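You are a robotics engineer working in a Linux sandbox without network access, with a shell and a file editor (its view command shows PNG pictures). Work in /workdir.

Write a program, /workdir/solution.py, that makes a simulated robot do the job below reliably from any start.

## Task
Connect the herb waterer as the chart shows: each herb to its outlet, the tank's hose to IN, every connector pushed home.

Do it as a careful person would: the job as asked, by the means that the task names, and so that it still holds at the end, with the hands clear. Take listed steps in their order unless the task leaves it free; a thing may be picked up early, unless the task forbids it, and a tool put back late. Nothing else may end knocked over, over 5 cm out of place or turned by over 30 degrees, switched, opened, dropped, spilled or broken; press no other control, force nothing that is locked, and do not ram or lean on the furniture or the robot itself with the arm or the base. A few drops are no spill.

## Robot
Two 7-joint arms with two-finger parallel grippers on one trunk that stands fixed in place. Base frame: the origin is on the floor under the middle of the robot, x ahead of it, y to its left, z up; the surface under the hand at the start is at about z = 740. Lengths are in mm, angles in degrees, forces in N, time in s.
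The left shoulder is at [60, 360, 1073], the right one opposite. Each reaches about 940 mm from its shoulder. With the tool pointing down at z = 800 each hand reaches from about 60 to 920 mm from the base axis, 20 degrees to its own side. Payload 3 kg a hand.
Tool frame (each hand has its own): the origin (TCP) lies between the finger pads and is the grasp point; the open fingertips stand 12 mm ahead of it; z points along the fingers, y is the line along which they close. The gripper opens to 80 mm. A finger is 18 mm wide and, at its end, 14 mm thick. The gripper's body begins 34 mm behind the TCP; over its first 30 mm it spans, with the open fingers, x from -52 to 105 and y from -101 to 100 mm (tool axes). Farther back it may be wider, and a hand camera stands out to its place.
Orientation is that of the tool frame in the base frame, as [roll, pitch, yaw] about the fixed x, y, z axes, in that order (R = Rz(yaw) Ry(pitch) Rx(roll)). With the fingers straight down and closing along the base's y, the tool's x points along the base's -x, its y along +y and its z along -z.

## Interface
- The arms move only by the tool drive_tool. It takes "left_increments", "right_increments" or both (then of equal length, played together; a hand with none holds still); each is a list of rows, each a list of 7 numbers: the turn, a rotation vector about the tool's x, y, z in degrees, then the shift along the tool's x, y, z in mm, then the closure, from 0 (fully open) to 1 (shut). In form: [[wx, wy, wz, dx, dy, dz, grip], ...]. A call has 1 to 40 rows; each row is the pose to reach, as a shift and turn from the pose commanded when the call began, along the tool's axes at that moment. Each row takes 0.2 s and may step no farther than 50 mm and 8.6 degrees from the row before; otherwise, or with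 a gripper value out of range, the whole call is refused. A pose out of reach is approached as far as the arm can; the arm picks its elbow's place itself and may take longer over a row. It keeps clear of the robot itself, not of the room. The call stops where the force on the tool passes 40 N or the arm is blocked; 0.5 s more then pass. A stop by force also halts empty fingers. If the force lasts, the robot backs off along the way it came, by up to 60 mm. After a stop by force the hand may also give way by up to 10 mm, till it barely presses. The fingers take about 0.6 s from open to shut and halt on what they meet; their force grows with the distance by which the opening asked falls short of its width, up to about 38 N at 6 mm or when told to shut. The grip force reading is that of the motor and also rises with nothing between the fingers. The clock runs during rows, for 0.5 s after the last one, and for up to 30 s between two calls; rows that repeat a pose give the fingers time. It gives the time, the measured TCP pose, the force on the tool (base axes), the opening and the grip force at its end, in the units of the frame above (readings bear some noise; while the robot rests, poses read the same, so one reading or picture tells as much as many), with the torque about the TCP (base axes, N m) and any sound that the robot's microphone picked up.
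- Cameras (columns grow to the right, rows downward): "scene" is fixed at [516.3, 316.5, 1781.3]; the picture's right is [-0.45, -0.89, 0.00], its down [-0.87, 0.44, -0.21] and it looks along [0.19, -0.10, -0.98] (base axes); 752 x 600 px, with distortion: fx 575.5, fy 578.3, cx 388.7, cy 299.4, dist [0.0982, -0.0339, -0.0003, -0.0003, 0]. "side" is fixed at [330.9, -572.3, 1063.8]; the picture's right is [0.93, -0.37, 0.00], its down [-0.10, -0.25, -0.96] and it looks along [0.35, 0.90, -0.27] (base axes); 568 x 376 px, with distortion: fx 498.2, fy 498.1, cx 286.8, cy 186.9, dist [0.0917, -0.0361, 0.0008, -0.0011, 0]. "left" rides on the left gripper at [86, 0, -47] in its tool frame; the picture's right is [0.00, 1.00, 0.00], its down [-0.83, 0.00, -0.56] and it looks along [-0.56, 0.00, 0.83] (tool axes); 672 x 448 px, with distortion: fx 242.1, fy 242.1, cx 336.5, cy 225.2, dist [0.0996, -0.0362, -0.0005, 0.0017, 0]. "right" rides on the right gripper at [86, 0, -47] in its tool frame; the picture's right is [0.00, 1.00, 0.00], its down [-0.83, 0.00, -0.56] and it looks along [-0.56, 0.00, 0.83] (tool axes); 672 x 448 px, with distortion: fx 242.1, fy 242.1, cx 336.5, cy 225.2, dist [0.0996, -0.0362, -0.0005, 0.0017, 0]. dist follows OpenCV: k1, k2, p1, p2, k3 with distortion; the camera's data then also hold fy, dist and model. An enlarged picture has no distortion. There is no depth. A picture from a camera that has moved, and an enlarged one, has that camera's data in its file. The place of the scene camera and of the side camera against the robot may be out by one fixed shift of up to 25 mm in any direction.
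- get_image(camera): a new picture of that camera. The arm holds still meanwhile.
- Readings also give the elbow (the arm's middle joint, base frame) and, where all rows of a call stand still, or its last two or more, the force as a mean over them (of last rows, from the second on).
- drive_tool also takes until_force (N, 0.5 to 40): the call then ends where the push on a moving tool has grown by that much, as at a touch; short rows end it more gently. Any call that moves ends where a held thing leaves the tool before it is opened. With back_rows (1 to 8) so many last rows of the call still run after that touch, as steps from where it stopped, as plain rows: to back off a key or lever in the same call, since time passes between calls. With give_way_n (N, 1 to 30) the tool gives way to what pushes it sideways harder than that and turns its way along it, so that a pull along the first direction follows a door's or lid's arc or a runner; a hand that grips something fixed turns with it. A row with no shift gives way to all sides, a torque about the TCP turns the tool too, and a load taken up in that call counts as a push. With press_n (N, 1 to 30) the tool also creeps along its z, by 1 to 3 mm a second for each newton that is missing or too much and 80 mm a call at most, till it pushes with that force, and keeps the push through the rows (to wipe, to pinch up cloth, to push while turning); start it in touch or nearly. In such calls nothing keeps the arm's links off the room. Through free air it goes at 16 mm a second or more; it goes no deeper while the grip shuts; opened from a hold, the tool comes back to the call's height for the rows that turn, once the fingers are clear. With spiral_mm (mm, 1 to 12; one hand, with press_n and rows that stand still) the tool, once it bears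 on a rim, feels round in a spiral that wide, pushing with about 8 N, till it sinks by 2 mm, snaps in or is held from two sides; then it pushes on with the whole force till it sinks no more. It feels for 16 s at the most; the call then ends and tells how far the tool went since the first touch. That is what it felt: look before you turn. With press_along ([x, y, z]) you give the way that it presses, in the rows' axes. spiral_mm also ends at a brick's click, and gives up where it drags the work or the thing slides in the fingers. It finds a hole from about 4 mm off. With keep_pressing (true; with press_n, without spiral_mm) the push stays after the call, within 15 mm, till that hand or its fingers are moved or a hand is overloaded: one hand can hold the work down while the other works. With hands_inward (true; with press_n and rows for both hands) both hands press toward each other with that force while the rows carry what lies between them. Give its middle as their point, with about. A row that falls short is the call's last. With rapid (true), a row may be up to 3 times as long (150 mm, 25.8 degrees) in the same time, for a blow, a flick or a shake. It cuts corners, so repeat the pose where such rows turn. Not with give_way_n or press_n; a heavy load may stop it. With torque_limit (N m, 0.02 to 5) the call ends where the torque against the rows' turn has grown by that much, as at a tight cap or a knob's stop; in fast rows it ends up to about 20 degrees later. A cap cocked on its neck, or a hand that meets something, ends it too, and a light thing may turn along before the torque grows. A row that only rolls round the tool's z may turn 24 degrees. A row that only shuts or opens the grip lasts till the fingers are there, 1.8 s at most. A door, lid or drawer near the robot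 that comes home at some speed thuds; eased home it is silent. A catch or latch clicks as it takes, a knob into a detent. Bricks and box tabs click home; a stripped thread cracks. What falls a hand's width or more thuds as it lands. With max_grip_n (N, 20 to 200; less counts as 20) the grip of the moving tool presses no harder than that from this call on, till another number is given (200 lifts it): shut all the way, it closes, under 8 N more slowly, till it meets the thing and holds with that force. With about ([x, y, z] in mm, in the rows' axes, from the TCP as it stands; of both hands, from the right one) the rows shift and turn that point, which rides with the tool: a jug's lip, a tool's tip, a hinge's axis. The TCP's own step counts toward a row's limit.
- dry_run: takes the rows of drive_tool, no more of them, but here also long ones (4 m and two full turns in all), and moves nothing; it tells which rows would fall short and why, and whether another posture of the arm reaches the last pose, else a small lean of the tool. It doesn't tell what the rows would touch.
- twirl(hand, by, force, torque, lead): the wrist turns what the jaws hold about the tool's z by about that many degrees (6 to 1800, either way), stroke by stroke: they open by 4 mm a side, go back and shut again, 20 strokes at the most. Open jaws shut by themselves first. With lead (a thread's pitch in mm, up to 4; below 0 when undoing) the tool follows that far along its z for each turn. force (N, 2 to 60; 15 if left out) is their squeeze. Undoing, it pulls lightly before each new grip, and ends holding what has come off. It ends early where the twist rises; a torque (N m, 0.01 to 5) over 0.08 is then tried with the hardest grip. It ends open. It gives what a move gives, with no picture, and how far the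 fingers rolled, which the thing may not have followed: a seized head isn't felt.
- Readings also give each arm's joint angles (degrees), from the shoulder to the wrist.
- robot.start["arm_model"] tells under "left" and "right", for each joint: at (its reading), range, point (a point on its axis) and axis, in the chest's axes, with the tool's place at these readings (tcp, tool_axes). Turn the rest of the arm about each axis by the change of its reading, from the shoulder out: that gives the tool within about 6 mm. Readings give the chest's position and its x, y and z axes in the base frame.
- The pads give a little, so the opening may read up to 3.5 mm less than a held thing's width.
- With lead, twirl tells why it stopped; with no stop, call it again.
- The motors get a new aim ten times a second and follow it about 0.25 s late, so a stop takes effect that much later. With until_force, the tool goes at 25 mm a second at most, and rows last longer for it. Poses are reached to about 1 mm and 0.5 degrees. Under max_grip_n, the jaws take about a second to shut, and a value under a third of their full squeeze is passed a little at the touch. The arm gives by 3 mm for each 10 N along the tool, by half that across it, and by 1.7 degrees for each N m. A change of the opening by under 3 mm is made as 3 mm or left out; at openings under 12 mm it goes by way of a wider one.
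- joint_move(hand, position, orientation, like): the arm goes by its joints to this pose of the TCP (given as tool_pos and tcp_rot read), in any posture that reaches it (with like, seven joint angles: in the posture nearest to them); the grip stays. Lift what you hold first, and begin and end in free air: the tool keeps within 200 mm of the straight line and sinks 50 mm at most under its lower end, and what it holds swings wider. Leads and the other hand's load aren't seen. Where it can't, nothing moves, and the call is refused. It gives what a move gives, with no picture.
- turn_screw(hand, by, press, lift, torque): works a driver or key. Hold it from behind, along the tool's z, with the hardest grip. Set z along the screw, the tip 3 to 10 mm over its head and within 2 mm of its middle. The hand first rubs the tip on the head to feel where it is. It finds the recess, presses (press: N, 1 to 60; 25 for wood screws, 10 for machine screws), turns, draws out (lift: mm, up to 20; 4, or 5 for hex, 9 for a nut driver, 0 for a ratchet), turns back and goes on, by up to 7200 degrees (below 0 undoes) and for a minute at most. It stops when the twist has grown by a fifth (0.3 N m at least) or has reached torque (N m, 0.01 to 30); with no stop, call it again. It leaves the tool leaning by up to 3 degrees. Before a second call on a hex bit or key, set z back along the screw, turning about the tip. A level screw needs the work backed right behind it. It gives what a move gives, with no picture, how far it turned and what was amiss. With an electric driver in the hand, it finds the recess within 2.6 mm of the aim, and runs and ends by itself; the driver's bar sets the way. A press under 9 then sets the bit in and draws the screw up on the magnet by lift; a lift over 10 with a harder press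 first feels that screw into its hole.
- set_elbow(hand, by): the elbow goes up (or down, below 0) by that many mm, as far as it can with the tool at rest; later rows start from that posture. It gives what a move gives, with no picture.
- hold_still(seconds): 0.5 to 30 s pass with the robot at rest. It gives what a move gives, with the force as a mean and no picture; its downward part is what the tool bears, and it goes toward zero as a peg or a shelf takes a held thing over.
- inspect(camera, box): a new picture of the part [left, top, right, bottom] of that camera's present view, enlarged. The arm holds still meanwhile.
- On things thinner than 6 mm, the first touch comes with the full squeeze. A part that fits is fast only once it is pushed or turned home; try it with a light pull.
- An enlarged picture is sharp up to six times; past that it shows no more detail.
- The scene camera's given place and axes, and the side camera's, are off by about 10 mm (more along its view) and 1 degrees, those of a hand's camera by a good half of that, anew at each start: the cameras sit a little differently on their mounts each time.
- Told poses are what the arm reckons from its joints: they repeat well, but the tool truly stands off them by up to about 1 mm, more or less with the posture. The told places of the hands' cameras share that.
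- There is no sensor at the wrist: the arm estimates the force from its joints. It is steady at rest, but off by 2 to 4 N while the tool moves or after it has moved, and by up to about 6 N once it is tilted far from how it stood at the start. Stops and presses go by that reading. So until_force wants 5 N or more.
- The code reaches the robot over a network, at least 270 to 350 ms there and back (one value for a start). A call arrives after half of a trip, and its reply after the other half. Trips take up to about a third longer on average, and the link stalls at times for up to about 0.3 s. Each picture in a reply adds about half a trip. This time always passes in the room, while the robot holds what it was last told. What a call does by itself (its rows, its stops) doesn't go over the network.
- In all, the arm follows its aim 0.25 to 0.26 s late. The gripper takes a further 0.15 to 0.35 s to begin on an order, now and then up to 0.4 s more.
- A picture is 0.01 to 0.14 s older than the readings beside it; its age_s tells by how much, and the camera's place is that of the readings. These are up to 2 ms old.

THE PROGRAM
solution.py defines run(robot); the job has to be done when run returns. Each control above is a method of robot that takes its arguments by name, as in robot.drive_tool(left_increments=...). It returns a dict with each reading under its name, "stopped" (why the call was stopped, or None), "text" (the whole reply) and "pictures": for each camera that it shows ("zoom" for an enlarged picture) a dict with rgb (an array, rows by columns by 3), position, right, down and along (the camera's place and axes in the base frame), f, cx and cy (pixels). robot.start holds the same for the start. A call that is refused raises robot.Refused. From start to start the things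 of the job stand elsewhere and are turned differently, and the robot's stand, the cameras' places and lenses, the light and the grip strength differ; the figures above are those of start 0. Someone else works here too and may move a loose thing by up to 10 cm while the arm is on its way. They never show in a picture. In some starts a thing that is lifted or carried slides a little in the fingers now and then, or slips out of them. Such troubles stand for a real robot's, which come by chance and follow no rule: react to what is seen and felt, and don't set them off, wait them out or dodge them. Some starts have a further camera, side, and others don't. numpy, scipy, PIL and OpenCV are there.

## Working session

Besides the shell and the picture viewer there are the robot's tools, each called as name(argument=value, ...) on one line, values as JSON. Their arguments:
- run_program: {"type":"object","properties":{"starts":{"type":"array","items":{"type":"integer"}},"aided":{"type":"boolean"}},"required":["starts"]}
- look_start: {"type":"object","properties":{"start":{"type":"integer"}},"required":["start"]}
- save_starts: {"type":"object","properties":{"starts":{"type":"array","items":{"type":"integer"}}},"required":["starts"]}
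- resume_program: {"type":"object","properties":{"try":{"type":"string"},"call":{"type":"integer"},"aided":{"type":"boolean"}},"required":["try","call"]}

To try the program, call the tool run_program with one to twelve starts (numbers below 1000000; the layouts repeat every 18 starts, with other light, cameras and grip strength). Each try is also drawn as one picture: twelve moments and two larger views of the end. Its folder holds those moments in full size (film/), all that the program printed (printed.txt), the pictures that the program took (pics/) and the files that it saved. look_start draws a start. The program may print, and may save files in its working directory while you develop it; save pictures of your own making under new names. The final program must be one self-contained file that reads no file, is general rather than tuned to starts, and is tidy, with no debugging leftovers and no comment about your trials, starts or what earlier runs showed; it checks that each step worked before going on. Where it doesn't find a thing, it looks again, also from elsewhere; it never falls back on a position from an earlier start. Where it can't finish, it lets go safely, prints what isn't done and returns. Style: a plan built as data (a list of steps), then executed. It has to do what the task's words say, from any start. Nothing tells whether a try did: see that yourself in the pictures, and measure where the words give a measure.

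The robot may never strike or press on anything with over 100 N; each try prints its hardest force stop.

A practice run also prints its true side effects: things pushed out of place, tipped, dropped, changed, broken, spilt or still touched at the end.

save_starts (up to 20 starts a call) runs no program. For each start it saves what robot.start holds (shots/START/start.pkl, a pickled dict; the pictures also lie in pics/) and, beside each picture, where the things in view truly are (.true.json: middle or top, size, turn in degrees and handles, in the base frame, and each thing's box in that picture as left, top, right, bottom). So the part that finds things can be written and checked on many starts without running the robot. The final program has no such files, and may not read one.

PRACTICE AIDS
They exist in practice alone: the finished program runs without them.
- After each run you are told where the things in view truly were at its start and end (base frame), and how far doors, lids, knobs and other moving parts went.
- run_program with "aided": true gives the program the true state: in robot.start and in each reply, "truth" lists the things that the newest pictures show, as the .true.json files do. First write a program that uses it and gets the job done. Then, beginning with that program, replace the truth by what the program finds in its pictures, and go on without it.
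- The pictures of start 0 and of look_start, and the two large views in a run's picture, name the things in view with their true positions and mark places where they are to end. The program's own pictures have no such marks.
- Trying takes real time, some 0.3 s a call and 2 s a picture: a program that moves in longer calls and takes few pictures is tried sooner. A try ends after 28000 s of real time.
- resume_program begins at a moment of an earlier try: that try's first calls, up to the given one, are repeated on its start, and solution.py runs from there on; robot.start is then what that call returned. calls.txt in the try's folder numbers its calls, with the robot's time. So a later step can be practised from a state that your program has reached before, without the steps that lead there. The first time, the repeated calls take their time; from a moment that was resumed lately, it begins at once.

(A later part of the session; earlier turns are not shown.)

```bash
cd /workdir && cat src/p7_plan.py
```

```text
# -------------------------------------------------------------------- plan

# In each round a step gets so many moves, and so many that fail; the job gets so many failures in all.
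ROUNDS, MOVES, FAILURES, ALL_FAILURES = 3, 16, 4, 20
# A tube's second end that is less sure than this to be the right one is moved and traced anew, so many times.
SURE, DOUBTS = 12.0, 3


@dataclass(eq=False)
class Step:
    """One connection: the sockets that the ends of one tube, or the hose's one end, go into."""
    name: str
    colour: str
    sockets: tuple
    moves: int = 0
    failures: int = 0
    doubts: int = 0

    @property
    def is_given_up(self):
        return self.moves >= MOVES or self.failures >= FAILURES

    def give_new_chance(self):
        self.moves, self.failures = min(self.moves, MOVES - 5), min(self.failures, FAILURES - 2)

    def other_socket(self, socket):
        return self.sockets[-1 - self.sockets.index(socket)]

    def is_plugged(self, worker):
        return all(socket in worker.plugged for socket in self.sockets)

    def boots(self, worker):
        """Where the tube will leave its plugged connectors."""
        return [worker.home_of(socket, self.colour).point(TAIL) for socket in self.sockets]


def make_plan(pairs, inlet):
    """A step for each line of the chart, with its sockets from left to right."""
    pots = sorted(pot for pot, _ in pairs)
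    outlets = sorted(outlet for _, outlet in pairs)
    return [*(Step(f"pot {pots.index(pot) + 1} to outlet {outlets.index(outlet) + 1} (from the left)",
                   "green", tuple(sorted((pot, outlet)))) for pot, outlet in pairs),
            Step("the tank's hose to IN", "blue", (inlet,))]


class Outlook:
    """Weighs the orders of the steps, and the tubes to use for them, by where their loops will lie:
    a loop should neither bury a connector that is still loose nor sweep a tube off the table."""

    def __init__(self, worker, survey, plan):
        self.worker, self.survey, self.row, self.plan = worker, survey, worker.row, plan
        self.loops = {step: self.loop_of(step) for step in plan}
        self.hindrance, self.beginning = cache(self.hindrance), cache(self.beginning)
        self.sweeps, self.best = cache(self.sweeps), cache(self.best)

    def flat(self, points):
        """Points as (out, along)."""
        return self.row.measure(points)[..., :2]

    def loop_of(self, step):
        """The line along which a step's tube will lie once it is plugged in."""
        ends, length = step.boots(self.worker), TUBE_LENGTH
        if step.colour == "blue":
            ends, length = [*ends, self.row.point(30, self.flat(self.row.sockets[-1])[1] - 130, 0)], HOSE_LENGTH
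        (out, along), (_, other_along) = self.flat(ends)
        angles = np.linspace(0, np.pi, 80)
        return np.column_stack([out + (reach_of(self.row, *ends, length) - out) * np.sin(angles),
                                along + (other_along - along) * (1 - np.cos(angles)) / 2])

    def beginning(self, step, tube):
        """The drawback of the better end to begin with, that end and its socket."""
        if step.colour == "blue":
            return 0.0, tube.ends[0], step.sockets[0]
        choices = []
        ends = sorted(tube.ends, key=lambda end: -end.position @ self.row.left)
        for end, socket, boot in zip(ends, step.sockets, step.boots(self.worker)):
            lying = tube.other_end(end).point(TAIL)
            overhang = max(reach_of(self.row, boot, lying, TUBE_LENGTH - 40) - self.survey.edge + 15, 0)
            upset = abs(np.linalg.norm(lying - boot) - (TUBE_LENGTH - 50))
            choices.append((3 * overhang + 0.1 * upset, end, socket))
        return min(choices, key=lambda choice: choice[0])

    def hindrance(self, step, tube, earlier):
        """How much an earlier step's loop would cover the tube's ends where they are to be taken, and
        how much it would hook the tube when its last end is carried back along it."""
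        loop, (_, first, socket) = self.loops[earlier], self.beginning(step, tube)
        anchor, goal = self.flat(self.row.sockets[[socket, step.other_socket(socket)]])[:, 1]
        places = self.flat([first.position, tube.other_end(first).position])
        places[1, 1] = np.clip(places[1, 1], anchor - TUBE_LENGTH + 75, anchor + TUBE_LENGTH - 75)
        raked = np.maximum(places, [CARRY_OUT, -np.inf])
        gaps = np.linalg.norm(np.stack([places, raked])[:, :, None] - loop, axis=3).min(axis=(0, 2))
        out, along = self.flat(tube.points).T
        depth = np.interp(along, loop[::-1, 1], loop[::-1, 0], -np.inf, -np.inf) - out
        passed = depth[(along - places[1, 1]) * (along - goal) < 0]
        hooked = np.clip((passed.max() + 15) / 80, 0, 1) if np.any(passed < 15) else 0.0
        if "blue" in (step.colour, earlier.colour):
            return 1.5 * np.clip((45 - gaps) / 25, 0, 1), 120 * hooked
        return np.clip((45 - gaps) / 25, 0, 1), 12 * hooked + 25 * (max(depth.max(), 0) / 150) ** 2

    def sweeps(self, step, tube, other):
        """The drawback of this tube's loop pushing another tube toward the table's edge."""
        loop, own = self.loops[step], self.flat(tube.points)
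        out, along = self.flat(other.points).T
        outside = out > np.interp(along, *own[np.argsort(own[:, 1])].T[::-1]) - 10
        if "blue" in (step.colour, other.ends[0].colour) or not np.any(
                outside & (along < loop[0, 1] + 100) & (along > loop[-1, 1] - 100)):
            return 0.0
        return 200.0 if loop[:, 0].max() > self.survey.edge - 40 else 3.0

    def best(self, steps, tubes):
        """The least drawback of making these steps with these tubes, and the steps in that order with their tubes."""
        earlier = [step for step in self.plan
                   if step not in steps and (step.is_plugged(self.worker) or not step.is_given_up)]
        choices = []
        for step, tube in product(steps, tubes):
            if step.colour == tube.ends[0].colour:
                hindrances = [self.hindrance(step, tube, each) for each in earlier]
                covered = sum((cover for cover, _ in hindrances), np.zeros(2))
                later, order = self.best(tuple(each for each in steps if each is not step),
                                         tuple(each for each in tubes if each is not tube))
                drawback = (self.beginning(step, tube)[0] + 15 * np.sum(covered + covered ** 2)
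                            + sum(hook for _, hook in hindrances)
                            + sum(self.sweeps(step, tube, other) for other in tubes if other is not tube)
                            + 0.5 * len(tubes) * max(15 - tube.sureness, 0))
                choices.append((drawback + later, [(step, tube), *order]))
        return min(choices, key=lambda choice: choice[0], default=(0.0, []))


def pending(worker, plan):
    """The steps that are still to be worked on, any that is begun first."""
    steps = [step for step in plan if not step.is_plugged(worker) and not step.is_given_up]
    return sorted(steps, key=lambda step: not set(step.sockets) & set(worker.plugged))


def next_move(worker, survey, plan):
    """The step to go on with, its connector and its socket."""
    steps = pending(worker, plan)
    for socket in set(steps[0].sockets) & set(worker.plugged):
        done = worker.plugged[socket]
        tube = worker.tube_of(done)
        if not tube or tube.other_end(done) not in survey.connectors:
            raise Trouble("the tube's other end is not in sight")
        return steps[0], tube.other_end(done), steps[0].other_socket(socket)
    hoses = [Tube((end, end), NO_PATH, first_stretch(survey, end)) for end in survey.connectors if end.colour == "blue"]
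    outlook = Outlook(worker, survey, plan)
    _, order = outlook.best(tuple(steps), (*worker.loose_tubes(survey), *hoses))
    if not order:
        raise Trouble("no loose tube is in sight")
    note("ORDER", round(_), [(step.sockets, round(worker.row.measure(tube.points)[:, 0].mean())) for step, tube in order])
    return order[0][0], *outlook.beginning(*order[0])[1:]


def look_round(worker, plan, attempt):
    """Surveys the table; gives None instead if something had to be put right first."""
    survey = worker.survey([socket for step in plan if step.colour == "green" and not step.is_plugged(worker)
                            for socket in step.sockets], attempt)
    return None if worker.push_tank_back(survey) or worker.push_box_back() or worker.haul_in(survey) else survey


def advance(worker, survey, step, connector, socket):
    """Plugs a connector in and sees that it is home, or else makes that possible and safe."""
    if step.colour == "green" and (worker.clear_edge(survey, connector, step.boots(worker))
                                   or worker.pull_out(connector, socket, survey)):
        return
    grip, tube = worker.direct_grip(connector, socket, survey), worker.tube_of(connector)
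    if grip and tube and tube.sureness < SURE and step.other_socket(socket) in worker.plugged and step.doubts < DOUBTS:
        step.doubts += 1
        if worker.move_aside(connector, worker.any_grips(connector, survey), survey, socket, least=70.0):
            return
    if grip is None:
        worker.make_ready(connector, socket, survey)
        return
    home = worker.plug(grip, socket)
    if tube:
        tube.ends = tuple(home if end is connector else end for end in tube.ends)
    worker.seat(socket)


def recover(worker, step, trouble):
    """Counts a failure and frees the hand for the next attempt."""
    print(f"{step.name}: {trouble}")
    step.failures += 1
    with suppress(Trouble):
        worker.let_go(worker.active)


def connect(worker, plan):
    """Works on the steps until they are plugged or given up."""
    while pending(worker, plan) and sum(step.failures for step in plan) < ALL_FAILURES:
        step = pending(worker, plan)[0]
        try:
            survey = look_round(worker, plan, step.failures)
            if survey:
                step, connector, socket = next_move(worker, survey, plan)
                note("MOVE", step.name[:17], socket, worker.row.measure(connector.position), round(connector.yaw), worker.tube_of(connector) and round(worker.tube_of(connector).sureness), [round(t.sureness) for t in worker.tubes], len(survey.connectors), survey.edge)
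                advance(worker, survey, step, connector, socket)
        except Trouble as trouble:
            recover(worker, step, trouble)
        step.moves += 1
        if step.is_plugged(worker):
            ends = {worker.plugged[socket] for socket in step.sockets}
            worker.tubes = [tube for tube in worker.tubes if not ends & set(tube.ends)]
            for other in plan:
                other.give_new_chance()


def is_home(worker, step):
    """Checks a step's connectors, and pushes one again that has come loose."""
    try:
        for socket in step.sockets:
            if socket in worker.plugged:
                worker.seat(socket)
    except Trouble as trouble:
        recover(worker, step, trouble)
        return False
    return step.is_plugged(worker)


def execute(worker, plan):
    """Makes the connections and then checks every one; gives the steps that are not done."""
    for _ in range(ROUNDS):
        connect(worker, plan)
        with suppress(Trouble):
            worker.line_up()
        left_over = [step for step in plan if not is_home(worker, step)]
        if not left_over or sum(step.failures for step in plan) >= ALL_FAILURES:
            break
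        plan = [replace(step, moves=0, failures=0) for step in plan]
    return left_over


def run(robot):
    worker = Worker(robot)
    try:
        worker.find_sockets()
        pairs, inlet = worker.read_chart()
        left_over = execute(worker, make_plan(pairs, inlet))
        print("Not done: " + "; ".join(step.name for step in left_over) if left_over else "All connectors are home.")
    except Trouble as trouble:
        print(f"Not done: {trouble}")
    for arm in worker.arms:
        with suppress(Trouble):
            worker.park(arm)
```

```bash
cd /workdir && cat src/p1_base.py
```

```text
"""Connects the herb waterer as its chart shows.

The hand cameras find the sockets and are calibrated on them, and the chart is
read against the labels over the sockets. That gives the plan: a list with one
step for each line of the chart. Before each move the table is surveyed and the
tubes are traced from end to end. A connector that lies free is taken, pushed
home and looked at; one that does not is first raked out or laid elsewhere.
At the end every connector is checked once more.

Lengths are in mm, angles in degrees, forces in N. Places on the table are also
given as (out, along, height): from the boxes' front toward the robot, to the
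left, and over the table.
"""
from contextlib import suppress
from dataclasses import dataclass, replace
from functools import cache
from itertools import combinations, groupby, islice, product

import cv2
import numpy as np
from scipy import ndimage
from scipy.optimize import least_squares, linear_sum_assignment
from scipy.spatial.transform import Rotation

# The robot.
SHOULDER = {"left": np.array([60.0, 360.0, 1073.0]), "right": np.array([60.0, -360.0, 1073.0])}
SIDE = {"left": 1.0, "right": -1.0}
CAMERA_IN_TOOL = np.array([86.0, 0.0, -47.0])
FULL_OPENING = 80.0
WRIST_LENGTH, WRIST_OFFSET = 207.0, 88.0
WRIST_MIDDLE, WRIST_RANGE = -32.0, 168.0
LONGEST_STRETCH, FARTHEST_ACROSS = 710.0, 260.0
NOMINAL_TABLE = 740.0

# The equipment.
SOCKET_COUNT = 11
SOCKET_HEIGHT = 40.0
SOCKET_RADIUS = 10.0

UP = np.array([0.0, 0.0, 1.0])


class Trouble(Exception):
    """An action did not work out; the message tells what was seen or felt."""


def unit(vector):
    return vector / np.linalg.norm(vector, axis=-1, keepdims=True)


def wrap(angle):
    return (angle + 180.0) % 360.0 - 180.0


def heading(yaw, pitch=0.0):
    """The unit vector with this bearing and this rise."""
    yaw, pitch = np.radians([yaw, pitch])
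    return np.array([np.cos(yaw) * np.cos(pitch), np.sin(yaw) * np.cos(pitch), np.sin(pitch)])


def bearing(vector):
    return float(np.degrees(np.arctan2(vector[1], vector[0])))


def ring(radius, count=32):
    angles = np.linspace(0, 2 * np.pi, count, endpoint=False)
    return radius * np.column_stack([np.cos(angles), np.sin(angles)])


def disc_kernel(radius):
    size = 2 * int(round(radius)) + 1
    return cv2.getStructuringElement(cv2.MORPH_ELLIPSE, (size, size))


def sample(image, pixels):
    """The image's values at fractional (column, row) places."""
    return ndimage.map_coordinates(image, [pixels[..., 1], pixels[..., 0]], order=1, mode="nearest")


# ---------------------------------------------------------------- pictures

@dataclass
class View:
    """A picture with its camera; the rows of `axes` are its right, down and along."""
    rgb: np.ndarray
    position: np.ndarray
    axes: np.ndarray
    focal: np.ndarray
    centre: np.ndarray
    distortion: np.ndarray

    @classmethod
    def of(cls, picture):
        axes = np.array([picture["right"], picture["down"], picture["along"]], float)
        return cls(np.asarray(picture["rgb"]), np.array(picture["position"], float),
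                   Rotation.from_matrix(axes).as_matrix(),
                   np.array([picture["f"], picture.get("fy", picture["f"])], float),
                   np.array([picture["cx"], picture["cy"]], float),
                   np.array(picture.get("dist", np.zeros(5)), float))

    @property
    def size(self):
        return np.array(self.rgb.shape[1::-1])

    def remounted(self, mount):
        """The view with its camera shifted by mount[:3] and turned by mount[3:], in its own axes."""
        turn = Rotation.from_rotvec(mount[3:], degrees=True).as_matrix()
        return replace(self, position=self.position + mount[:3] @ self.axes, axes=turn.T @ self.axes)

    def project(self, points):
        """The pixels of points; those behind or far beside the camera land outside the picture."""
        local = (np.asarray(points, float) - self.position) @ self.axes.T
        x, y = np.moveaxis(local[..., :2] / np.maximum(local[..., 2:], 1.0), -1, 0)
        k1, k2, p1, p2, k3 = self.distortion
        r2 = np.minimum(x * x + y * y, 2.6)
        gain = 1 + r2 * (k1 + r2 * (k2 + r2 * k3))
        bent = np.stack([x * gain + 2 * p1 * x * y + p2 * (r2 + 2 * x * x),
                         y * gain + 2 * p2 * x * y + p1 * (r2 + 2 * y * y)], -1)
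        return np.where(local[..., 2:] > 1.0, bent * self.focal + self.centre, -1e4)

    def rays(self, pixels):
        flat = ((np.asarray(pixels, float) - self.centre) / self.focal).reshape(-1, 1, 2)
        flat = cv2.undistortPoints(flat, np.eye(3), self.distortion).reshape(-1, 2)
        rays = unit(np.column_stack([flat, np.ones(len(flat))]) @ self.axes)
        return rays.reshape(np.shape(pixels)[:-1] + (3,))

    def on_plane(self, pixels, point, normal=UP):
        rays = self.rays(pixels)
        return self.position + rays * ((point - self.position) @ normal / (rays @ normal))[..., None]

    def shows(self, points, margin=0.0):
        pixels = self.project(points)
        return np.all((pixels >= margin) & (pixels <= self.size - 1 - margin), axis=-1)

    def scale_at(self, point):
        """Pixels per mm at a point."""
        return self.focal[0] / ((point - self.position) @ self.axes[2])

    def resample(self, grid):
        """The picture's colours at a grid of points."""
        pixels = self.project(grid).astype(np.float32)
        return cv2.remap(self.rgb, pixels[..., 0], pixels[..., 1], cv2.INTER_LINEAR)


def plane_grid(origin, right, down, width, height, step):
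    """The points of an image that lies in a plane, with `origin` at its top left."""
    across, along = np.arange(0, width, step), np.arange(0, height, step)
    return origin + across[None, :, None] * right + along[:, None, None] * down


def mosaic(views, grid):
    """The colours at a grid of points, each from the last view that shows it, and where any does."""
    image = np.zeros(grid.shape, np.uint8)
    seen = np.zeros(grid.shape[:2], bool)
    for view in views:
        shown = view.shows(grid, 1.0)
        image[shown] = view.resample(grid)[shown]
        seen |= shown
    return image, seen


# -------------------------------------------------------------------- arms

@dataclass
class Pose:
    """A place of the tool. With all angles 0 the fingers point down and the camera looks along x;
    tilt swings the fingers the way that the camera looks, and roll leans the hand sideways."""
    position: np.ndarray
    yaw: float = 0.0
    tilt: float = 0.0
    roll: float = 0.0

    @property
    def angles(self):
        return np.array([self.yaw, self.tilt, self.roll])

    @property
    def axes(self):
        turn = Rotation.from_euler("ZXY", [self.yaw, self.roll, -self.tilt], degrees=True)
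        return turn.as_matrix() @ np.diag([-1.0, 1.0, -1.0])

    def shifted(self, by):
        return replace(self, position=self.position + by)

    def at_height(self, z):
        return self.shifted((z - self.position[2]) * UP)

    def toward(self, other, part):
        return Pose(self.position + part * (other.position - self.position),
                    *(self.angles + part * (other.angles - self.angles)))

    def to_base(self, points):
        return self.position + np.asarray(points) @ self.axes.T

    def to_tool(self, points):
        return (np.asarray(points) - self.position) @ self.axes


class Link:
    """The robot and its latest readings."""

    def __init__(self, robot):
        self.robot = robot
        self.readings = dict(robot.start)

    def call(self, control, **arguments):
        try:
            reply = getattr(self.robot, control)(**arguments)
        except self.robot.Refused as refusal:
            raise Trouble(f"the robot refused {control}: {refusal}") from refusal
        self.readings.update(reply)
        return reply


class Arm:
    """One arm with its gripper and its camera."""

    def __init__(self, link, name):
        self.link, self.name = link, name
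        self.side = SIDE[name]
        self.asked_opening = self.opening
        self.mount = np.zeros(6)
        self.last_yaw = 0.0
        self.first_pose, self.first_view = self.pose, View.of(link.readings["pictures"][name])

    @property
    def pose(self):
        axes = Rotation.from_euler("xyz", self.reading("tcp_rot"), degrees=True).as_matrix()
        yaw, roll, lean = Rotation.from_matrix(axes @ np.diag([-1.0, 1.0, -1.0])).as_euler("ZXY", degrees=True)
        return Pose(self.reading("tool_pos"), self.last_yaw + wrap(yaw - self.last_yaw), -lean, roll)

    @property
    def opening(self):
        return float(self.reading("opening"))

    @property
    def force(self):
        return self.reading("force")

    def reading(self, what):
        return np.array(self.link.readings[f"{self.name}_{what}"], float)

    def play(self, poses, **options):
        """Drives through poses, one a row, and tells why it stopped early, if it did."""
        for first in range(0, len(poses), 40):
            start, rows = self.pose, []
            for pose in poses[first:first + 40]:
                turn = Rotation.from_matrix(start.axes.T @ pose.axes).as_rotvec(degrees=True)
                row = [*turn, *start.to_tool(pose.position), np.clip(1 - self.asked_opening / FULL_OPENING, 0, 1)]
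                rows.append([float(value) for value in row])
            reply = self.link.call("drive_tool", **{f"{self.name}_increments": rows}, **options)
            self.last_yaw = min(poses[first:first + 40],
                                key=lambda pose: abs(wrap(pose.yaw - self.pose.yaw))).yaw
            if reply["stopped"]:
                return reply["stopped"]
        return None

    def glide(self, *waypoints, speed=200.0, **options):
        """Goes through waypoints, easing in and out, and tells why it stopped early, if it did."""
        path = [self.pose, *waypoints]
        rows_for = [max(np.linalg.norm(b.position - a.position) / (0.2 * speed),
                        np.linalg.norm(b.angles - a.angles) / 7.0, 1e-3) for a, b in zip(path, path[1:])]
        marks = np.concatenate([[0.0], np.cumsum(rows_for)])
        pace = np.ones(int(np.ceil(marks[-1])) + 1)
        pace[[0, -1]] = 0.5
        poses = []
        for mark in np.cumsum(pace) / pace.sum() * marks[-1]:
            leg = min(np.searchsorted(marks, mark) - 1, len(rows_for) - 1)
            poses.append(path[leg].toward(path[leg + 1], (mark - marks[leg]) / rows_for[leg]))
        return self.play(poses + poses[-1:], **options)

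    def move(self, *waypoints, speed=200.0, **options):
        """Glides through free air and makes sure of having arrived."""
        stopped = self.glide(*waypoints, speed=speed, **options)
        if stopped:
            raise Trouble(f"the {self.name} hand was stopped: {stopped}")
        if not self.is_at(waypoints[-1], 3.0):
            self.glide(waypoints[-1], speed=speed / 2, **options)
        if not self.is_at(waypoints[-1], 5.0):
            raise Trouble(f"the {self.name} hand does not reach {np.round(waypoints[-1].position)}")

    def swing(self, pose, flipped=False):
        """Goes to a pose in free air by the joints, as nearly in the plain posture with the elbow up as may be,
        or with the wrist flipped over, which lets a near hand lean far back. Where they find no way, they
        go to a place over the pose, and the rest of the way is straight."""
        aim, turn = self.aim_and_turn(pose)
        pose = replace(pose, yaw=aim + self.side * turn)
        posture = [40.0, 0.0, 110.0, 160.0, 0.0, turn - 170] if flipped else [10.0, 0.0, 120.0, 0.0, 45.0, turn]
        for higher in (0.0, 60.0):
            with suppress(Trouble):
                self.link.call("joint_move", hand=self.name, position=(pose.position + higher * UP).tolist(),
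                               orientation=Rotation.from_matrix(pose.axes).as_euler("xyz", degrees=True).tolist(),
                               like=[-self.side * aim, *posture])
                self.last_yaw = pose.yaw
                break
            note("swing refused", higher)
        if not self.is_at(pose, 5.0):
            self.move(pose)

    def settle(self, pose, **options):
        """Moves to a pose and takes out what error is left."""
        self.move(pose, speed=80.0, **options)
        if not self.is_at(pose, 0.4):
            self.play([pose] * 3)

    def is_at(self, pose, tolerance):
        now = self.pose
        return (np.linalg.norm(now.position - pose.position) < tolerance
                and np.linalg.norm(now.angles - pose.angles) < max(tolerance, 1.0))

    def set_opening(self, opening):
        self.asked_opening = opening
        self.play([self.pose] * 3)

    def shift(self, steps, **options):
        """Shifts the tool from where it was last told to be, which under load is not where it is."""
        axes, closure = self.pose.axes, np.clip(1 - self.asked_opening / FULL_OPENING, 0, 1)
        rows = [[0.0, 0.0, 0.0, *map(float, step @ axes), float(closure)] for step in steps]
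        return self.link.call("drive_tool", **{f"{self.name}_increments": rows}, **options)["stopped"]

    def aim_and_turn(self, pose):
        """The arm's bearing and the wrist's turn for a pose."""
        aim = bearing(pose.to_base([0.0, 0.0, -WRIST_LENGTH]) - SHOULDER[self.name])
        return aim, float(wrap(self.side * (pose.yaw - aim) - WRIST_MIDDLE) + WRIST_MIDDLE)

    def posture_for(self, pose):
        """The pose with its yaw in the wrist's range, or None if this arm does not reach it."""
        wrist = pose.to_base([0.0, 0.0, -WRIST_LENGTH]) - SHOULDER[self.name]
        lengthwise = wrist @ pose.axes[:, 2]
        stretch = np.hypot(np.sqrt(wrist @ wrist - lengthwise ** 2) - WRIST_OFFSET, lengthwise)
        aim, turn = self.aim_and_turn(pose)
        if (abs(turn - WRIST_MIDDLE) > WRIST_RANGE or stretch > LONGEST_STRETCH
                or self.side * pose.position[1] < -FARTHEST_ACROSS):
            return None
        return replace(pose, yaw=aim + self.side * turn)

    def strain(self, pose):
        """How awkward a pose is for this arm: its distance, and more near the end of the wrist's turn."""
        return np.linalg.norm(pose.position - SHOULDER[self.name]) + 10 * max(self.aim_and_turn(pose)[1] - 100, 0)

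    def corrected(self, picture):
        """A picture of this hand's camera, placed by the tool's reading and the calibrated mount."""
        view = View.of(picture)
        return replace(view, position=self.pose.to_base(CAMERA_IN_TOOL)).remounted(self.mount)

    def look(self):
        return self.corrected(self.link.call("get_image", camera=self.name)["pictures"][self.name])

    def look_at(self, point, zoom):
        """An enlarged picture round a point."""
        turn = self.pose.axes @ self.first_pose.axes.T
        full = replace(self.first_view, position=self.pose.to_base(CAMERA_IN_TOOL), axes=self.first_view.axes @ turn.T)
        half = full.size / zoom / 2
        middle = np.clip(full.remounted(self.mount).project(point), half, full.size - half)
        box = [int(round(value)) for value in (*(middle - half), *(middle + half))]
        return self.corrected(self.link.call("inspect", camera=self.name, box=box)["pictures"]["zoom"])
```

```bash
cd /workdir && cat dev.py | head -80; ls; ls runs 2>/dev/null | tail -5; cat src/dev_tail.py
```

```text
import pickle,glob,re,sys,os,time
from mont import mont,save
_parts=sorted(glob.glob('src/p*.py'))
for _p in _parts: exec(compile(open(_p).read(),_p,'exec'),globals())
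np.set_printoptions(precision=1,suppress=True,linewidth=220)
class Run:
    def __init__(s,d):
        s.d=d if '/' in d else 'runs/'+d
        L=pickle.load(open(s.d+'/log.pkl','rb')); s.log=L['log']; s.notes=L['notes']
        s.files=[f for f in sorted(glob.glob(s.d+'/pics/*.png'),key=lambda f:int(os.path.basename(f).split('_')[0])) if not os.path.basename(f).startswith('000_') and re.search('_(left|right|zoom).png',f)]
        if len(s.files)!=len(s.log): s.files=s.files[len(s.files)-len(s.log):]
    def view(s,i):
        k={a:b for a,b in s.log[i]['view'].items() if a!='n'}
        return View(cv2.imread(s.files[i])[...,::-1].copy(),**k)
    def idx(s,tag): return [i for i,e in enumerate(s.log) if e['tag']==tag]
    def views(s,tag): return [s.view(i) for i in s.idx(tag)]
    def pose(s,i): return Pose(**s.log[i]['pose'])
def draw_survey(S,scale=1.4,extra=None):
    im=cv2.resize(S.rgb,None,fx=scale,fy=scale,interpolation=cv2.INTER_CUBIC)
    P=lambda p:tuple(np.round((S.pixels(p)+.5)*scale-.5).astype(int).tolist())
    for k,c in enumerate(S.connectors):
        cv2.arrowedLine(im,P(c.point(0)),P(c.point(30)),(255,0,255),1,tipLength=.2); cv2.putText(im,str(k),P(c.point(42)),0,.5,(255,255,0),1)
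    return im
def note(*a): pass
def draw_fit(c,v,size=70,px=400,extra=()):
    s=v.scale_at(c.position); m=v.project(c.position); k=px/(size*s)
    M=np.array([[-k,0,px/2+k*m[0]],[0,-k,px/2+k*m[1]]])
    im=cv2.warpAffine(v.rgb,M,(px,px),flags=cv2.INTER_CUBIC)
    for cc,col in [(c,(255,0,255))]+[(e,(255,255,0)) for e in extra]:
        for corners,_ in outlines(cc,v):
            cv2.polylines(im,[np.round(16*(corners@M[:,:2].T+M[:,2])).astype(np.int32)],True,col,1,cv2.LINE_AA,4)
    return im
def groups(r,tag):
    I=r.idx(tag); G=[]
    for i in I:
        if G and G[-1][-1]==i-1 and not (tag=='overlook' and len(G[-1])==5): G[-1].append(i)
        else: G.append([i])
    return G
BOXES=[[0,1,2],[3,4,5,6,7,8],[9,10]]
PAIRS=[(0,5),(1,7),(2,3),(9,6),(10,4)]
def state(r,k):
    """survey k of a run: views,row,plugged"""
    G=groups(r,'overlook')[k]; views=[r.view(i) for i in G]
    e=r.log[min(G[-1]+1,len(r.log)-1)]; e0=r.log[G[0]]
    row=Row(e['sockets'].copy()) if e['tag']!='overlook' else Row(e0['sockets'].copy())
    pl={}
    for s,c in e0['plugged'].items():
        yaw=Row(row.sockets[next(b for b in BOXES if s in b)]).yaw
        pl[s]=Connector(c,row.sockets[s]-FRONT*heading(yaw),yaw)
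    return views,row,pl
def open_ends(S,pl):
    return [pl[a] for p in PAIRS for a,b in (p,p[::-1]) if a in pl and b not in pl]+[c for c in S.connectors if c.colour=='green']
build.sh
chk.py
dev.py
ed.py
ev.sh
ex.py
ex0.py
exh.py
exlib.py
final.py
final.sh
fs.py
geo.py
keep
kin.py
lg.py
mm.py
mont.py
names.py
ok.py
pc.py
pe.py
pe2.py
pics
runs
shots
solution.py
src
start0
sv.py
sv2.py
sv3.py
sv4.py
t1.py
t10.py
t11.py
t12.py
t13.py
t14.py
t15.py
t16.py
t17.py
t2.py
t3.py
t4.py
t5.py
t6.py
t7.py
t8.py
t9.py
tj.py
tmp
v1.py
048_start278
048_start279
048_start281
048_start286
048_start287

# ---- development only
import pickle, time, traceback, sys
np.set_printoptions(precision=1, suppress=True, linewidth=220)
LOG, NOTES, EVENTS, W = [], {}, [], [None]
_corrected = Arm.corrected
def _logged(self, picture):
    view = _corrected(self, picture)
    f = sys._getframe(2)
    while f.f_code.co_name.startswith('<'): f = f.f_back
    w = W[0]
    LOG.append(dict(hand=self.name, tag=f.f_code.co_name.replace('views_of_front', 'find_sockets'), view={k: v for k, v in vars(view).items() if k != 'rgb'},
                    pose=vars(self.pose), opening=self.opening, clock=self.link.readings.get('clock'), truth=self.link.readings.get('truth'),
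                    calls=CALLS[0], sockets=None if w.row is None else w.row.sockets.copy(), plugged={k: c.colour for k, c in w.plugged.items()}))
    return view
Arm.corrected = _logged
CALLS = [0]
LIMIT = 2200
_call = Link.call
def _counted(self, control, **a):
    CALLS[0] += 1
    if W[0].arms[0].link.readings['clock'] > LIMIT: raise SystemError('time limit')
    r = _call(self, control, **a)
    if control not in ('inspect', 'get_image'):
        h = 'right' if 'right_increments' in a or a.get('hand') == 'right' else 'left'
        extra = [l for l in r['text'].split('\n') if not l.startswith(('left_', 'right_', 'chest', 'clock', 'truth'))]
        f = sys._getframe(1); names = []
        while f and len(names) < 5: names.append(f.f_code.co_name); f = f.f_back
        TRACE.append(f"{CALLS[0]} t{r.get('clock')} {'<'.join(names)} {h} {r.get(h+'_tool_pos')} {r.get(h+'_tcp_rot')} F{r.get(h+'_force')} o{r.get(h+'_opening')} J{r.get(h+'_joint angles')} E{r.get(h+'_elbow')} {r.get('stopped')} {' '.join(extra)[:400]}")
    return r
TRACE = []
Link.call = _counted
def _fmt(x):
    if isinstance(x, Arm):
        return f"{x.name} {W[0].row.measure(x.pose.position)} {x.pose.angles} F{x.force} o{x.opening}"
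    if isinstance(x, dict): return ' '.join(_fmt(v) for v in x.values())
    if isinstance(x, float): return f"{x:.2f}"
    return str(x)
def note(*a):
    line = f"[{CALLS[0]} p{len(LOG)} t{W[0].arms[0].link.readings['clock']:.0f}] " + ' '.join(_fmt(x) for x in a)
    EVENTS.append(line)
_print = print
def print(*a):
    note('PRINT', *a); _print(*a)
_init = Worker.__init__
RESUME = None
def _winit(self, robot):
    W[0] = self
    if not RESUME:
        _init(self, robot)
        NOTES['first'] = {a.name: (vars(a.first_pose), vars(a.first_view)) for a in self.arms}
        return
    old = pickle.load(open(f'/workdir/runs/{RESUME[0]}/log.pkl', 'rb')); n = old['notes']
    s0 = pickle.load(open('/workdir/shots/0/start.pkl', 'rb'))
    robot.start['pictures'] = s0['pictures']
    _init(self, robot)
    for a in self.arms:
        a.mount = n['mounts'][a.name]
        if 'first' in n: a.first_pose, a.first_view = Pose(**n['first'][a.name][0]), View(**n['first'][a.name][1])
        else: a.first_pose = Pose(np.zeros(3))
        if a.opening < 17: a.asked_opening = 0.0
    NOTES['first'] = {a.name: (vars(a.first_pose), vars(a.first_view)) for a in self.arms}
    self.row, self.boxes = Row(n['sockets'].copy()), [[0, 1, 2], [3, 4, 5, 6, 7, 8], [9, 10]]
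    last = [e for e in old['log'] if e['calls'] <= RESUME[1]][-1]
    self.active = self.arms[last['hand'] == 'right']
    if 'sockets' in last: self.row.sockets[:] = last['sockets']
    self.plugged = {k: self.home_of(k, c) for k, c in last['plugged'].items()}
    self.find_sockets = lambda: None
    self.read_chart = lambda: ([(0, 5), (1, 7), (2, 3), (9, 6), (10, 4)], 8)
    CALLS[0] = RESUME[1]
Worker.__init__ = _winit
_run = run
EXPERIMENT = None
def run(robot):
    try:
        (EXPERIMENT or _run)(robot)
    except Exception:
        print(traceback.format_exc())
    finally:
        w = W[0]
        if w.row is not None: NOTES.update(sockets=next((e['sockets'] for e in LOG if e['sockets'] is not None), w.row.sockets), mounts={a.name: a.mount for a in w.arms})
        pickle.dump(dict(log=LOG, notes=NOTES), open('log.pkl', 'wb'))
        open('trace.txt', 'w').write('\n'.join(TRACE) + '\n')
        open('events.txt', 'w').write('\n'.join(EVENTS) + '\n')
```

```bash
cd /workdir && grep -n "tank" runs/04[678]_start*/events.txt | cut -c1-200; grep -n "push_tank_back" runs/048_start281/trace.txt | cut -c1-420; echo; grep -n "push_tank_back" runs/04[67]_start245/trace.txt runs/047_start263/trace.txt 2>/dev/null | cut -c1-420
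```

```text
runs/046_start243/events.txt:82:[326 p129 t661] MOVE the tank's hose t 8 [ 92.7 -56.4   7.6] 100 None [90, 90, 49, 49] 9 279.00
runs/046_start243/events.txt:85:[338 p134 t686] MOVE the tank's hose t 8 [136.7 -60.1   7.6] 106 None [89, 90, 67, 67] 9 280.00
runs/046_start245/events.txt:1:[61 p31 t98] tank 34.00 right [  69.5 -450.3   45.8] [-0.4 38.8 -0.3] F[1.3 0.7 0.8] o0.0
runs/046_start245/events.txt:52:[239 p94 t462] MOVE the tank's hose t 8 [ 52.  -35.    7.5] 79 None [90, 90, 90, 90] 9 279.00
runs/046_start245/events.txt:74:[311 p121 t602] MOVE the tank's hose t 8 [136.7 -45.5   7.5] 108 None [90, 90, 90] 7 280.00
runs/046_start247/events.txt:25:[132 p58 t231] MOVE the tank's hose t 8 [ 39.2 -53.6   7.5] 88 None [90, 90, 90, 90] 9 277.00
runs/046_start247/events.txt:57:[245 p96 t463] MOVE the tank's hose t 8 [121.5 -56.4   7.5] 97 None [90, 90, 90] 7 277.00
runs/046_start248/events.txt:1:[61 p31 t104] tank 14.00 right [  45.6 -453.    46.6] [-0.4 38.9 -0.6] F[-3.2  1.4 -1. ] o9.8
runs/046_start248/events.txt:34:[183 p77 t339] MOVE the tank's hose t 8 [ 45.2 -47.6   7.5] 83 None [71, 83, 90, 71] 9 281.00
runs/046_start248/events.txt:38:[196 p82 t367] MOVE the tank's hose t 8 [ 83.8 -49.6   7.5] 96 None [90, 90, 90, 90] 9 281.00
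runs/046_start248/events.txt:41:[208 p87 t393] MOVE the tank's hose t 8 [137.3 -52.5   7.5] 95 None [90, 90, 90, 90] 9 280.00
runs/046_start249/events.txt:50:[214 p90 t392] MOVE the tank's hose t 8 [ 72.6 -63.1   7.5] 90 None [90, 90, 90] 7 281.00
runs/046_start249/events.txt:54:[227 p95 t416] MOVE the tank's hose t 8 [ 85.5 -63.6   7.5] 95 None [90, 90, 90] 7 281.00
runs/046_start249/events.txt:57:[239 p100 t440] MOVE the tank's hose t 8 [141.5 -74.9   7.5] 114 None [90, 90, 90] 7 281.00
runs/046_start250/events.txt:41:[197 p80 t404] tank 1.00 right [  33.7 -455.9   47.4] [-0.2 39.1 -0.2] F[-11.9   1.4   7.2] o0.0
runs/046_start250/events.txt:78:[346 p138 t690] MOVE the tank's hose t 8 [180.2 -70.    7.6] 98 None [90, 90, 90] 7 282.00
runs/046_start251/events.txt:53:[233 p97 t440] MOVE the tank's hose t 8 [143.  -64.2   7.5] 105 None [90, 90, 90] 7 278.00
runs/046_start252/events.txt:2:[55 p31 t76] MOVE the tank's hose t 8 [ 55.1 -53.    7.5] 87 None [34, 36, 37, 34, 37] 11 279.00
runs/046_start252/events.txt:28:[140 p63 t246] MOVE the tank's hose t 8 [ 82.8 -54.2   7.5] 96 None [90, 90, 90, 90] 9 279.00
runs/046_start252/events.txt:31:[152 p68 t271] MOVE the tank's hose t 8 [140.3 -61.2   7.5] 109 None [90, 90, 90, 90] 9 279.00
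runs/047_start253/events.txt:78:[311 p121 t626] MOVE the tank's hose t 8 [ 67.4 -56.2   7.5] 90 None [90, 90] 5 280.00
runs/047_start253/events.txt:81:[323 p126 t651] MOVE the tank's hose t 8 [140.7 -68.1   7.5] 114 None [90, 90] 5 280.00
runs/047_start254/events.txt:44:[209 p87 t418] MOVE the tank's hose t 8 [ 55.  -57.6   7.5] 88 None [90, 90, 90, 90] 9 280.00
runs/047_start254/events.txt:48:[222 p92 t446] MOVE the tank's hose t 8 [108.6 -61.9   7.5] 105 None [90, 90, 90, 90] 9 280.00
runs/047_start254/events.txt:51:[234 p97 t471] MOVE the tank's hose t 8 [139.5 -61.5   7.5] 107 None [90, 90, 90, 90] 9 280.00
runs/047_start255/events.txt:1:[60 p31 t98] tank 4.00 right [  40.  -446.6   55. ] [-0.4 39.1 -0.2] F[1.3 0.2 0.5] o10.0
runs/047_start255/events.txt:25:[140 p63 t258] MOVE the tank's hose t 8 [ 99.3 -46.3   7.5] 88 None [46, 62, 90, 46] 9 280.00
runs/047_start255/events.txt:35:[179 p78 t343] MOVE the tank's hose t 8 [140.8 -51.4   7.5] 102 None [58, 77, 90, 58] 9 280.00
runs/047_start256/events.txt:40:[196 p85 t360] MOVE the tank's hose t 8 [ 30.5 -55.1   7.5] 84 None [64, 90, 64, 90] 9 279.00
runs/047_start256/events.txt:43:[209 p90 t389] MOVE the tank's hose t 8 [111.8 -54.9   7.5] 87 None [90, 65, 90, 65] 9 281.00
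runs/047_start257/events.txt:39:[183 p74 t347] MOVE the tank's hose t 8 [ 37.8 -49.    7.5] 88 None [40, 90, 90, 40] 9 280.00
runs/047_start257/events.txt:42:[195 p79 t374] MOVE the tank's hose t 8 [118.1 -52.3   7.5] 93 None [45, 90, 90, 45] 9 280.00
runs/047_start258/events.txt:47:[227 p92 t435] MOVE the tank's hose t 8 [ 41.8 -48.9   7.5] 85 None [82, 90, 82, 90] 9 279.00
runs/047_start258/events.txt:69:[301 p119 t594] MOVE the tank's hose t 8 [128.8 -50.5   7.5] 97 None [58, 58, 90] 7 280.00
runs/047_start259/events.txt:23:[129 p58 t232] MOVE the tank's hose t 8 [ 65.7 -48.4   7.5] 90 None [90, 90, 90, 90] 9 280.00
runs/047_start259/events.txt:26:[141 p63 t258] MOVE the tank's hose t 8 [138.1 -53.9   7.5] 101 None [90, 90, 90, 90] 9 280.00
runs/047_start260/events.txt:39:[193 p80 t367] MOVE the tank's hose t 8 [ 52.2 -63.3   7.5] 83 None [90, 90, 90, 90] 9 280.00
runs/047_start260/events.txt:43:[206 p85 t395] MOVE the tank's hose t 8 [113.2 -69.5   7.5] 106 None [90, 90, 90, 90] 9 280.00
runs/047_start260/events.txt:46:[218 p90 t420] MOVE the tank's hose t 8 [143.7 -75.8   7.5] 114 None [90, 90, 90, 90] 9 280.00
runs/047_start261/events.txt:32:[156 p68 t318] MOVE the tank's hose t 8 [ 59.3 -55.2   7.5] 90 None [90, 90, 90, 90] 9 278.00
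runs/047_start261/events.txt:55:[231 p95 t480] MOVE the tank's hose t 8 [136.7 -62.1   7.5] 104 None [83, 83, 90] 7 279.00
runs/047_start262/events.txt:55:[244 p102 t472] MOVE the tank's hose t 8 [148.8 -72.8   7.5] 100 None [90, 90, 90] 7 280.00
runs/047_start263/events.txt:1:[62 p31 t106] tank 34.00 right [  50.1 -452.2   46.2] [-0.5 38.9 -0.3] F[-0.2 -1.   0.9] o0.0
runs/047_start263/events.txt:34:[188 p78 t376] MOVE the tank's hose t 8 [ 52.5 -46.4   7.5] 81 None [90, 90, 90, 90] 9 279.00
runs/047_start263/events.txt:56:[259 p105 t521] MOVE the tank's hose t 8 [137.  -52.9   7.5] 106 None [90, 90, 90] 7 279.00
runs/047_start264/events.txt:26:[142 p63 t256] MOVE the tank's hose t 8 [ 27.6 -54.7   7.5] 85 None [90, 90, 90, 90] 9 279.00
runs/047_start264/events.txt:29:[155 p68 t286] MOVE the tank's hose t 8 [ 58.4 -66.    7.5] 65 None [90, 90, 90, 90] 9 279.00
runs/047_start264/events.txt:32:[167 p73 t313] MOVE the tank's hose t 8 [147.9 -62.9   7.5] 95 None [90, 90, 90, 90] 9 278.00
runs/048_start265/events.txt:24:[128 p58 t226] MOVE the tank's hose t 8 [ 39.9 -54.5   7.5] 87 None [90, 90, 90, 90] 9 278.00
runs/048_start265/events.txt:57:[245 p100 t464] MOVE the tank's hose t 8 [124.6 -57.    7.5] 96 None [90, 90, 90] 7 279.00
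runs/048_start266/events.txt:1:[62 p31 t110] tank 13.00 right [  54.2 -454.7   46. ] [-0.4 38.9 -0.2] F[ 0.6 -0.4 -0.5] o1.1
runs/048_start266/events.txt:34:[184 p77 t349] MOVE the tank's hose t 8 [ 45.1 -47.8   7.5] 83 None [90, 90, 90, 90] 9 280.00
runs/048_start266/events.txt:38:[197 p82 t375] MOVE the tank's hose t 8 [ 79.9 -46.4   7.5] 96 None [90, 90, 90, 90] 9 280.00
runs/048_start266/events.txt:42:[210 p87 t400] MOVE the tank's hose t 8 [109.7 -50.5   7.5] 105 None [90, 90, 90, 90] 9 280.00
runs/048_start266/events.txt:45:[222 p92 t424] MOVE the tank's hose t 8 [135.  -51.4   7.5] 102 None [90, 90, 90, 90] 9 281.00
runs/048_start267/events.txt:46:[199 p85 t376] MOVE the tank's hose t 8 [ 72.8 -62.8   7.5] 90 None [90, 90, 90] 7 280.00
runs/048_start267/events.txt:50:[212 p90 t403] MOVE the tank's hose t 8 [110.7 -67.6   7.5] 105 None [90, 90, 90] 7 280.00
runs/048_start267/events.txt:53:[224 p95 t426] MOVE the tank's hose t 8 [143.6 -74.5   7.5] 113 None [90, 90, 90] 7 280.00
runs/048_start268/events.txt:1:[60 p31 t107] tank 1.00 right [  33.8 -457.6   47.5] [-0.3 39.  -0.3] F[-9.8 -2.2  6.4] o0.0
runs/048_start268/events.txt:31:[177 p75 t357] MOVE the tank's hose t 8 [169.3 -68.1   7.6] 104 None [90, 90, 90, 90] 9 279.00
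runs/048_start269/events.txt:57:[244 p97 t477] MOVE the tank's hose t 8 [126.9 -58.    7.5] 100 None [90, 90, 90] 7 279.00
runs/048_start270/events.txt:2:[56 p31 t77] MOVE the tank's hose t 8 [ 54.6 -53.    7.5] 89 None [24, 28, 24, 20, 17] 12 279.00
runs/048_start270/events.txt:52:[243 p98 t462] MOVE the tank's hose t 8 [134.5 -56.5   7.5] 97 None [84, 75, 84, 75] 9 278.00
runs/048_start277/events.txt:23:[129 p58 t235] MOVE the tank's hose t 8 [ 65.1 -48.6   7.5] 90 None [90, 90, 90, 90] 9 278.00
runs/048_start277/events.txt:26:[141 p63 t260] MOVE the tank's hose t 8 [136.  -53.6   7.5] 101 None [90, 90, 90, 90] 9 278.00
runs/048_start278/events.txt:38:[193 p80 t366] MOVE the tank's hose t 8 [ 51.2 -63.2   7.5] 81 None [90, 90, 90, 90] 9 278.00
runs/048_start278/events.txt:42:[206 p85 t392] MOVE the tank's hose t 8 [102.5 -66.6   7.5] 103 None [90, 90, 90, 90] 9 279.00
runs/048_start278/events.txt:45:[218 p90 t416] MOVE the tank's hose t 8 [140.6 -73.8   7.5] 113 None [90, 90, 90, 90] 9 279.00
runs/048_start279/events.txt:34:[177 p75 t348] MOVE the tank's hose t 8 [ 63.4 -54.1   7.5] 89 None [90, 90, 90, 90] 9 284.00
runs/048_start279/events.txt:37:[189 p80 t373] MOVE the tank's hose t 8 [143.4 -61.6   7.5] 109 None [90, 90, 90, 90] 9 284.00
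runs/048_start281/events.txt:1:[61 p31 t104] tank 33.00 right [  73.8 -448.8   45.6] [-0.3 39.   0.2] F[0.3 1.3 0.7] o0.3
runs/048_start281/events.txt:19:[126 p56 t241] MOVE the tank's hose t 8 [ 52.8 -43.1   7.5] 80 None [44, 44, 73, 84, 87] 11 280.00
runs/048_start281/events.txt:56:[254 p100 t518] MOVE the tank's hose t 8 [137.5 -47.6   7.5] 102 None [90, 90, 90, 90] 9 279.00
runs/048_start286/events.txt:20:[136 p59 t283] tank 0.00 right [  34.8 -458.1   46.3] [-0.4 38.9 -0.2] F[-0.3 -0.8 -1. ] o7.7
runs/048_start286/events.txt:31:[179 p75 t366] MOVE the tank's hose t 8 [169.9 -67.1   7.5] 102 None [90, 90, 90, 90] 9 279.00
runs/048_start287/events.txt:9:[88 p46 t144] MOVE the tank's hose t 8 [ 53.3 -53.3   7.5] 89 None [70, 14, 14, 63, 84] 11 280.00
runs/048_start287/events.txt:65:[268 p109 t507] MOVE the tank's hose t 8 [128.4 -59.2   7.5] 105 None [90, 90, 90] 7 280.00
26:57 t95.3 swing<park<use<fly<push_tank_back left [349.7, 430.1, 1080.0] [179.9, -0.1, 179.9] F[-1.4, -1.7, -1.1] o80.0 J[-14.4, -47.6, 0.8, 158.5, 0.5, 69.2, -14.1] E[-112.0, 315.2, 1347.1] None 
27:58 t98.4 swing<fly<push_tank_back<look_round<connect right [667.1, -361.7, 910.0] [180.0, 39.0, -179.9] F[0.9, -1.0, 2.0] o80.0 J[-1.5, 20.4, 1.5, 137.5, 1.1, -16.9, -1.5] E[247.8, -363.0, 1339.9] None 
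28:59 t100.1 play<glide<move<fly<push_tank_back right [667.7, -362.6, 835.1] [-179.8, 39.0, -179.8] F[-0.5, -0.2, 0.1] o0.0 J[-1.2, 32.6, 1.2, 134.0, 1.1, -25.6, -1.7] E[300.0, -362.9, 1295.1] None right joints allow a turn about the tool's z of: [170.0, -260.0]
29:60 t102.3 play<glide<push_tank_back<look_round<connect right [695.6, -361.1, 784.6] [-179.8, 39.0, -179.8] F[-1.2, 1.6, 3.0] o0.0 J[-2.4, 42.9, 3.2, 124.9, 3.8, -26.9, -4.9] E[336.0, -367.1, 1248.0] None right joints allow a turn about the tool's z of: [170.0, -260.0]
30:61 t104.3 play<glide<push_tank_back<look_round<connect right [706.6, -361.1, 785.7] [179.8, 39.0, 179.6] F[0.3, 1.3, 0.7] o0.3 J[-2.3, 43.6, 3.2, 122.8, 4.0, -25.4, -4.7] E[337.9, -367.0, 1244.9] stopped in row 6 (right hand): the force on the tool passed its limit at 40 N (the readings are from after the stop); the commanded pose is now the measured one right joints allow a turn about the tool's z of: [180.0, -27
31:62 t106.4 play<glide<push_tank_back<look_round<connect right [666.3, -362.1, 805.8] [179.7, 38.9, 179.6] F[3.7, 0.3, -1.1] o0.0 J[-3.3, 37.4, 3.8, 132.2, 3.5, -28.6, -4.3] E[317.1, -368.9, 1274.1] None right joints allow a turn about the tool's z of: [160.0, -250.0] stops so far: 1, the hardest at 40 N

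runs/046_start245/trace.txt:26:57 t88.7 swing<park<use<fly<push_tank_back left [350.0, 430.1, 1080.1] [180.0, 0.0, -180.0] F[0.5, 1.3, -0.2] o79.9 J[-14.3, -47.7, 0.6, 158.5, 0.5, 69.1, -14.1] E[-112.1, 315.0, 1347.0] None 
runs/046_start245/trace.txt:27:58 t91.8 swing<fly<push_tank_back<look_round<connect right [667.0, -362.0, 910.4] [179.9, 38.8, 179.9] F[0.4, -0.5, 2.2] o79.9 J[-0.8, 20.3, 0.7, 137.5, 0.3, -16.6, -0.5] E[246.9, -361.9, 1340.9] None 
runs/046_start245/trace.txt:28:59 t93.4 play<glide<move<fly<push_tank_back right [666.3, -362.5, 834.6] [-180.0, 39.3, 180.0] F[0.8, -0.7, 2.7] o0.0 J[-3.0, 32.7, 3.5, 134.2, 3.4, -26.2, -4.3] E[300.0, -366.9, 1293.9] None right joints allow a turn about the tool's z of: [170.0, -260.0]
runs/046_start245/trace.txt:29:60 t95.6 play<glide<push_tank_back<look_round<connect right [694.8, -361.8, 785.7] [-179.7, 38.7, -179.9] F[0.9, 0.9, 0.7] o0.0 J[-2.0, 42.6, 2.7, 125.1, 3.7, -26.5, -4.5] E[335.0, -365.9, 1249.9] None right joints allow a turn about the tool's z of: [170.0, -260.0]
runs/046_start245/trace.txt:30:61 t97.8 play<glide<push_tank_back<look_round<connect right [710.1, -361.9, 785.9] [-179.6, 38.8, 179.9] F[1.3, 0.7, 0.8] o0.0 J[-1.3, 43.8, 2.2, 122.1, 4.3, -24.8, -4.5] E[338.0, -362.9, 1243.9] stopped in row 7 (right hand): the force on the tool changed by as much as was asked; the commanded pose now lies on the row's line, as far along as the tool got right joints allow a turn about
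runs/046_start245/trace.txt:31:62 t99.8 play<glide<push_tank_back<look_round<connect right [669.9, -362.1, 805.1] [180.0, 39.0, -180.0] F[2.5, -1.6, 1.6] o0.0 J[-2.8, 37.8, 3.3, 131.5, 3.0, -28.3, -4.1] E[319.0, -368.1, 1271.9] None right joints allow a turn about the tool's z of: [160.0, -250.0]
runs/047_start263/trace.txt:27:58 t94.6 swing<park<use<fly<push_tank_back left [350.2, 430.1, 1080.0] [-179.8, -0.1, -179.9] F[1.6, 0.7, -1.6] o80.1 J[-14.4, -47.5, 0.6, 158.4, 0.6, 69.2, -14.1] E[-111.1, 315.0, 1346.9] None 
runs/047_start263/trace.txt:28:59 t97.7 swing<fly<push_tank_back<look_round<connect right [666.0, -362.2, 910.7] [-179.8, 39.0, -179.8] F[-0.1, 0.2, 1.3] o80.1 J[-1.0, 20.2, 1.1, 137.7, 1.1, -17.0, -1.5] E[246.9, -362.0, 1341.0] None 
runs/047_start263/trace.txt:29:60 t100.0 play<glide<move<fly<push_tank_back right [666.2, -362.5, 834.5] [179.6, 39.2, 179.9] F[0.1, -0.6, -0.1] o0.0 J[-3.2, 32.6, 3.2, 134.3, 1.7, -26.1, -2.9] E[300.0, -369.1, 1295.0] None right joints allow a turn about the tool's z of: [170.0, -260.0]
runs/047_start263/trace.txt:30:61 t102.3 play<glide<push_tank_back<look_round<connect right [694.3, -362.4, 784.9] [-179.8, 38.9, -179.8] F[1.7, -0.5, -0.2] o0.0 J[-1.9, 42.8, 2.2, 125.2, 2.4, -26.9, -3.4] E[334.9, -366.0, 1248.8] None right joints allow a turn about the tool's z of: [170.0, -260.0]
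runs/047_start263/trace.txt:31:62 t105.5 play<glide<push_tank_back<look_round<connect right [730.0, -363.1, 786.4] [-179.6, 38.9, 179.8] F[-0.2, -1.0, 0.9] o0.0 J[-0.6, 45.3, 1.2, 118.0, 3.4, -22.2, -3.4] E[342.9, -361.0, 1237.0] stopped in row 12 (right hand): the force on the tool passed its limit at 40 N (the readings are from after the stop); the commanded pose is now the measured one right joints allow a turn ab
runs/047_start263/trace.txt:32:63 t107.7 play<glide<push_tank_back<look_round<connect right [689.8, -363.4, 806.5] [-179.6, 38.8, 179.9] F[0.2, 1.3, -0.6] o0.0 J[-1.2, 38.9, 1.7, 127.7, 3.1, -25.5, -3.3] E[323.1, -363.0, 1267.1] None right joints allow a turn about the tool's z of: [180.0, -270.0] stops so far: 1, the hardest at 40 N
```

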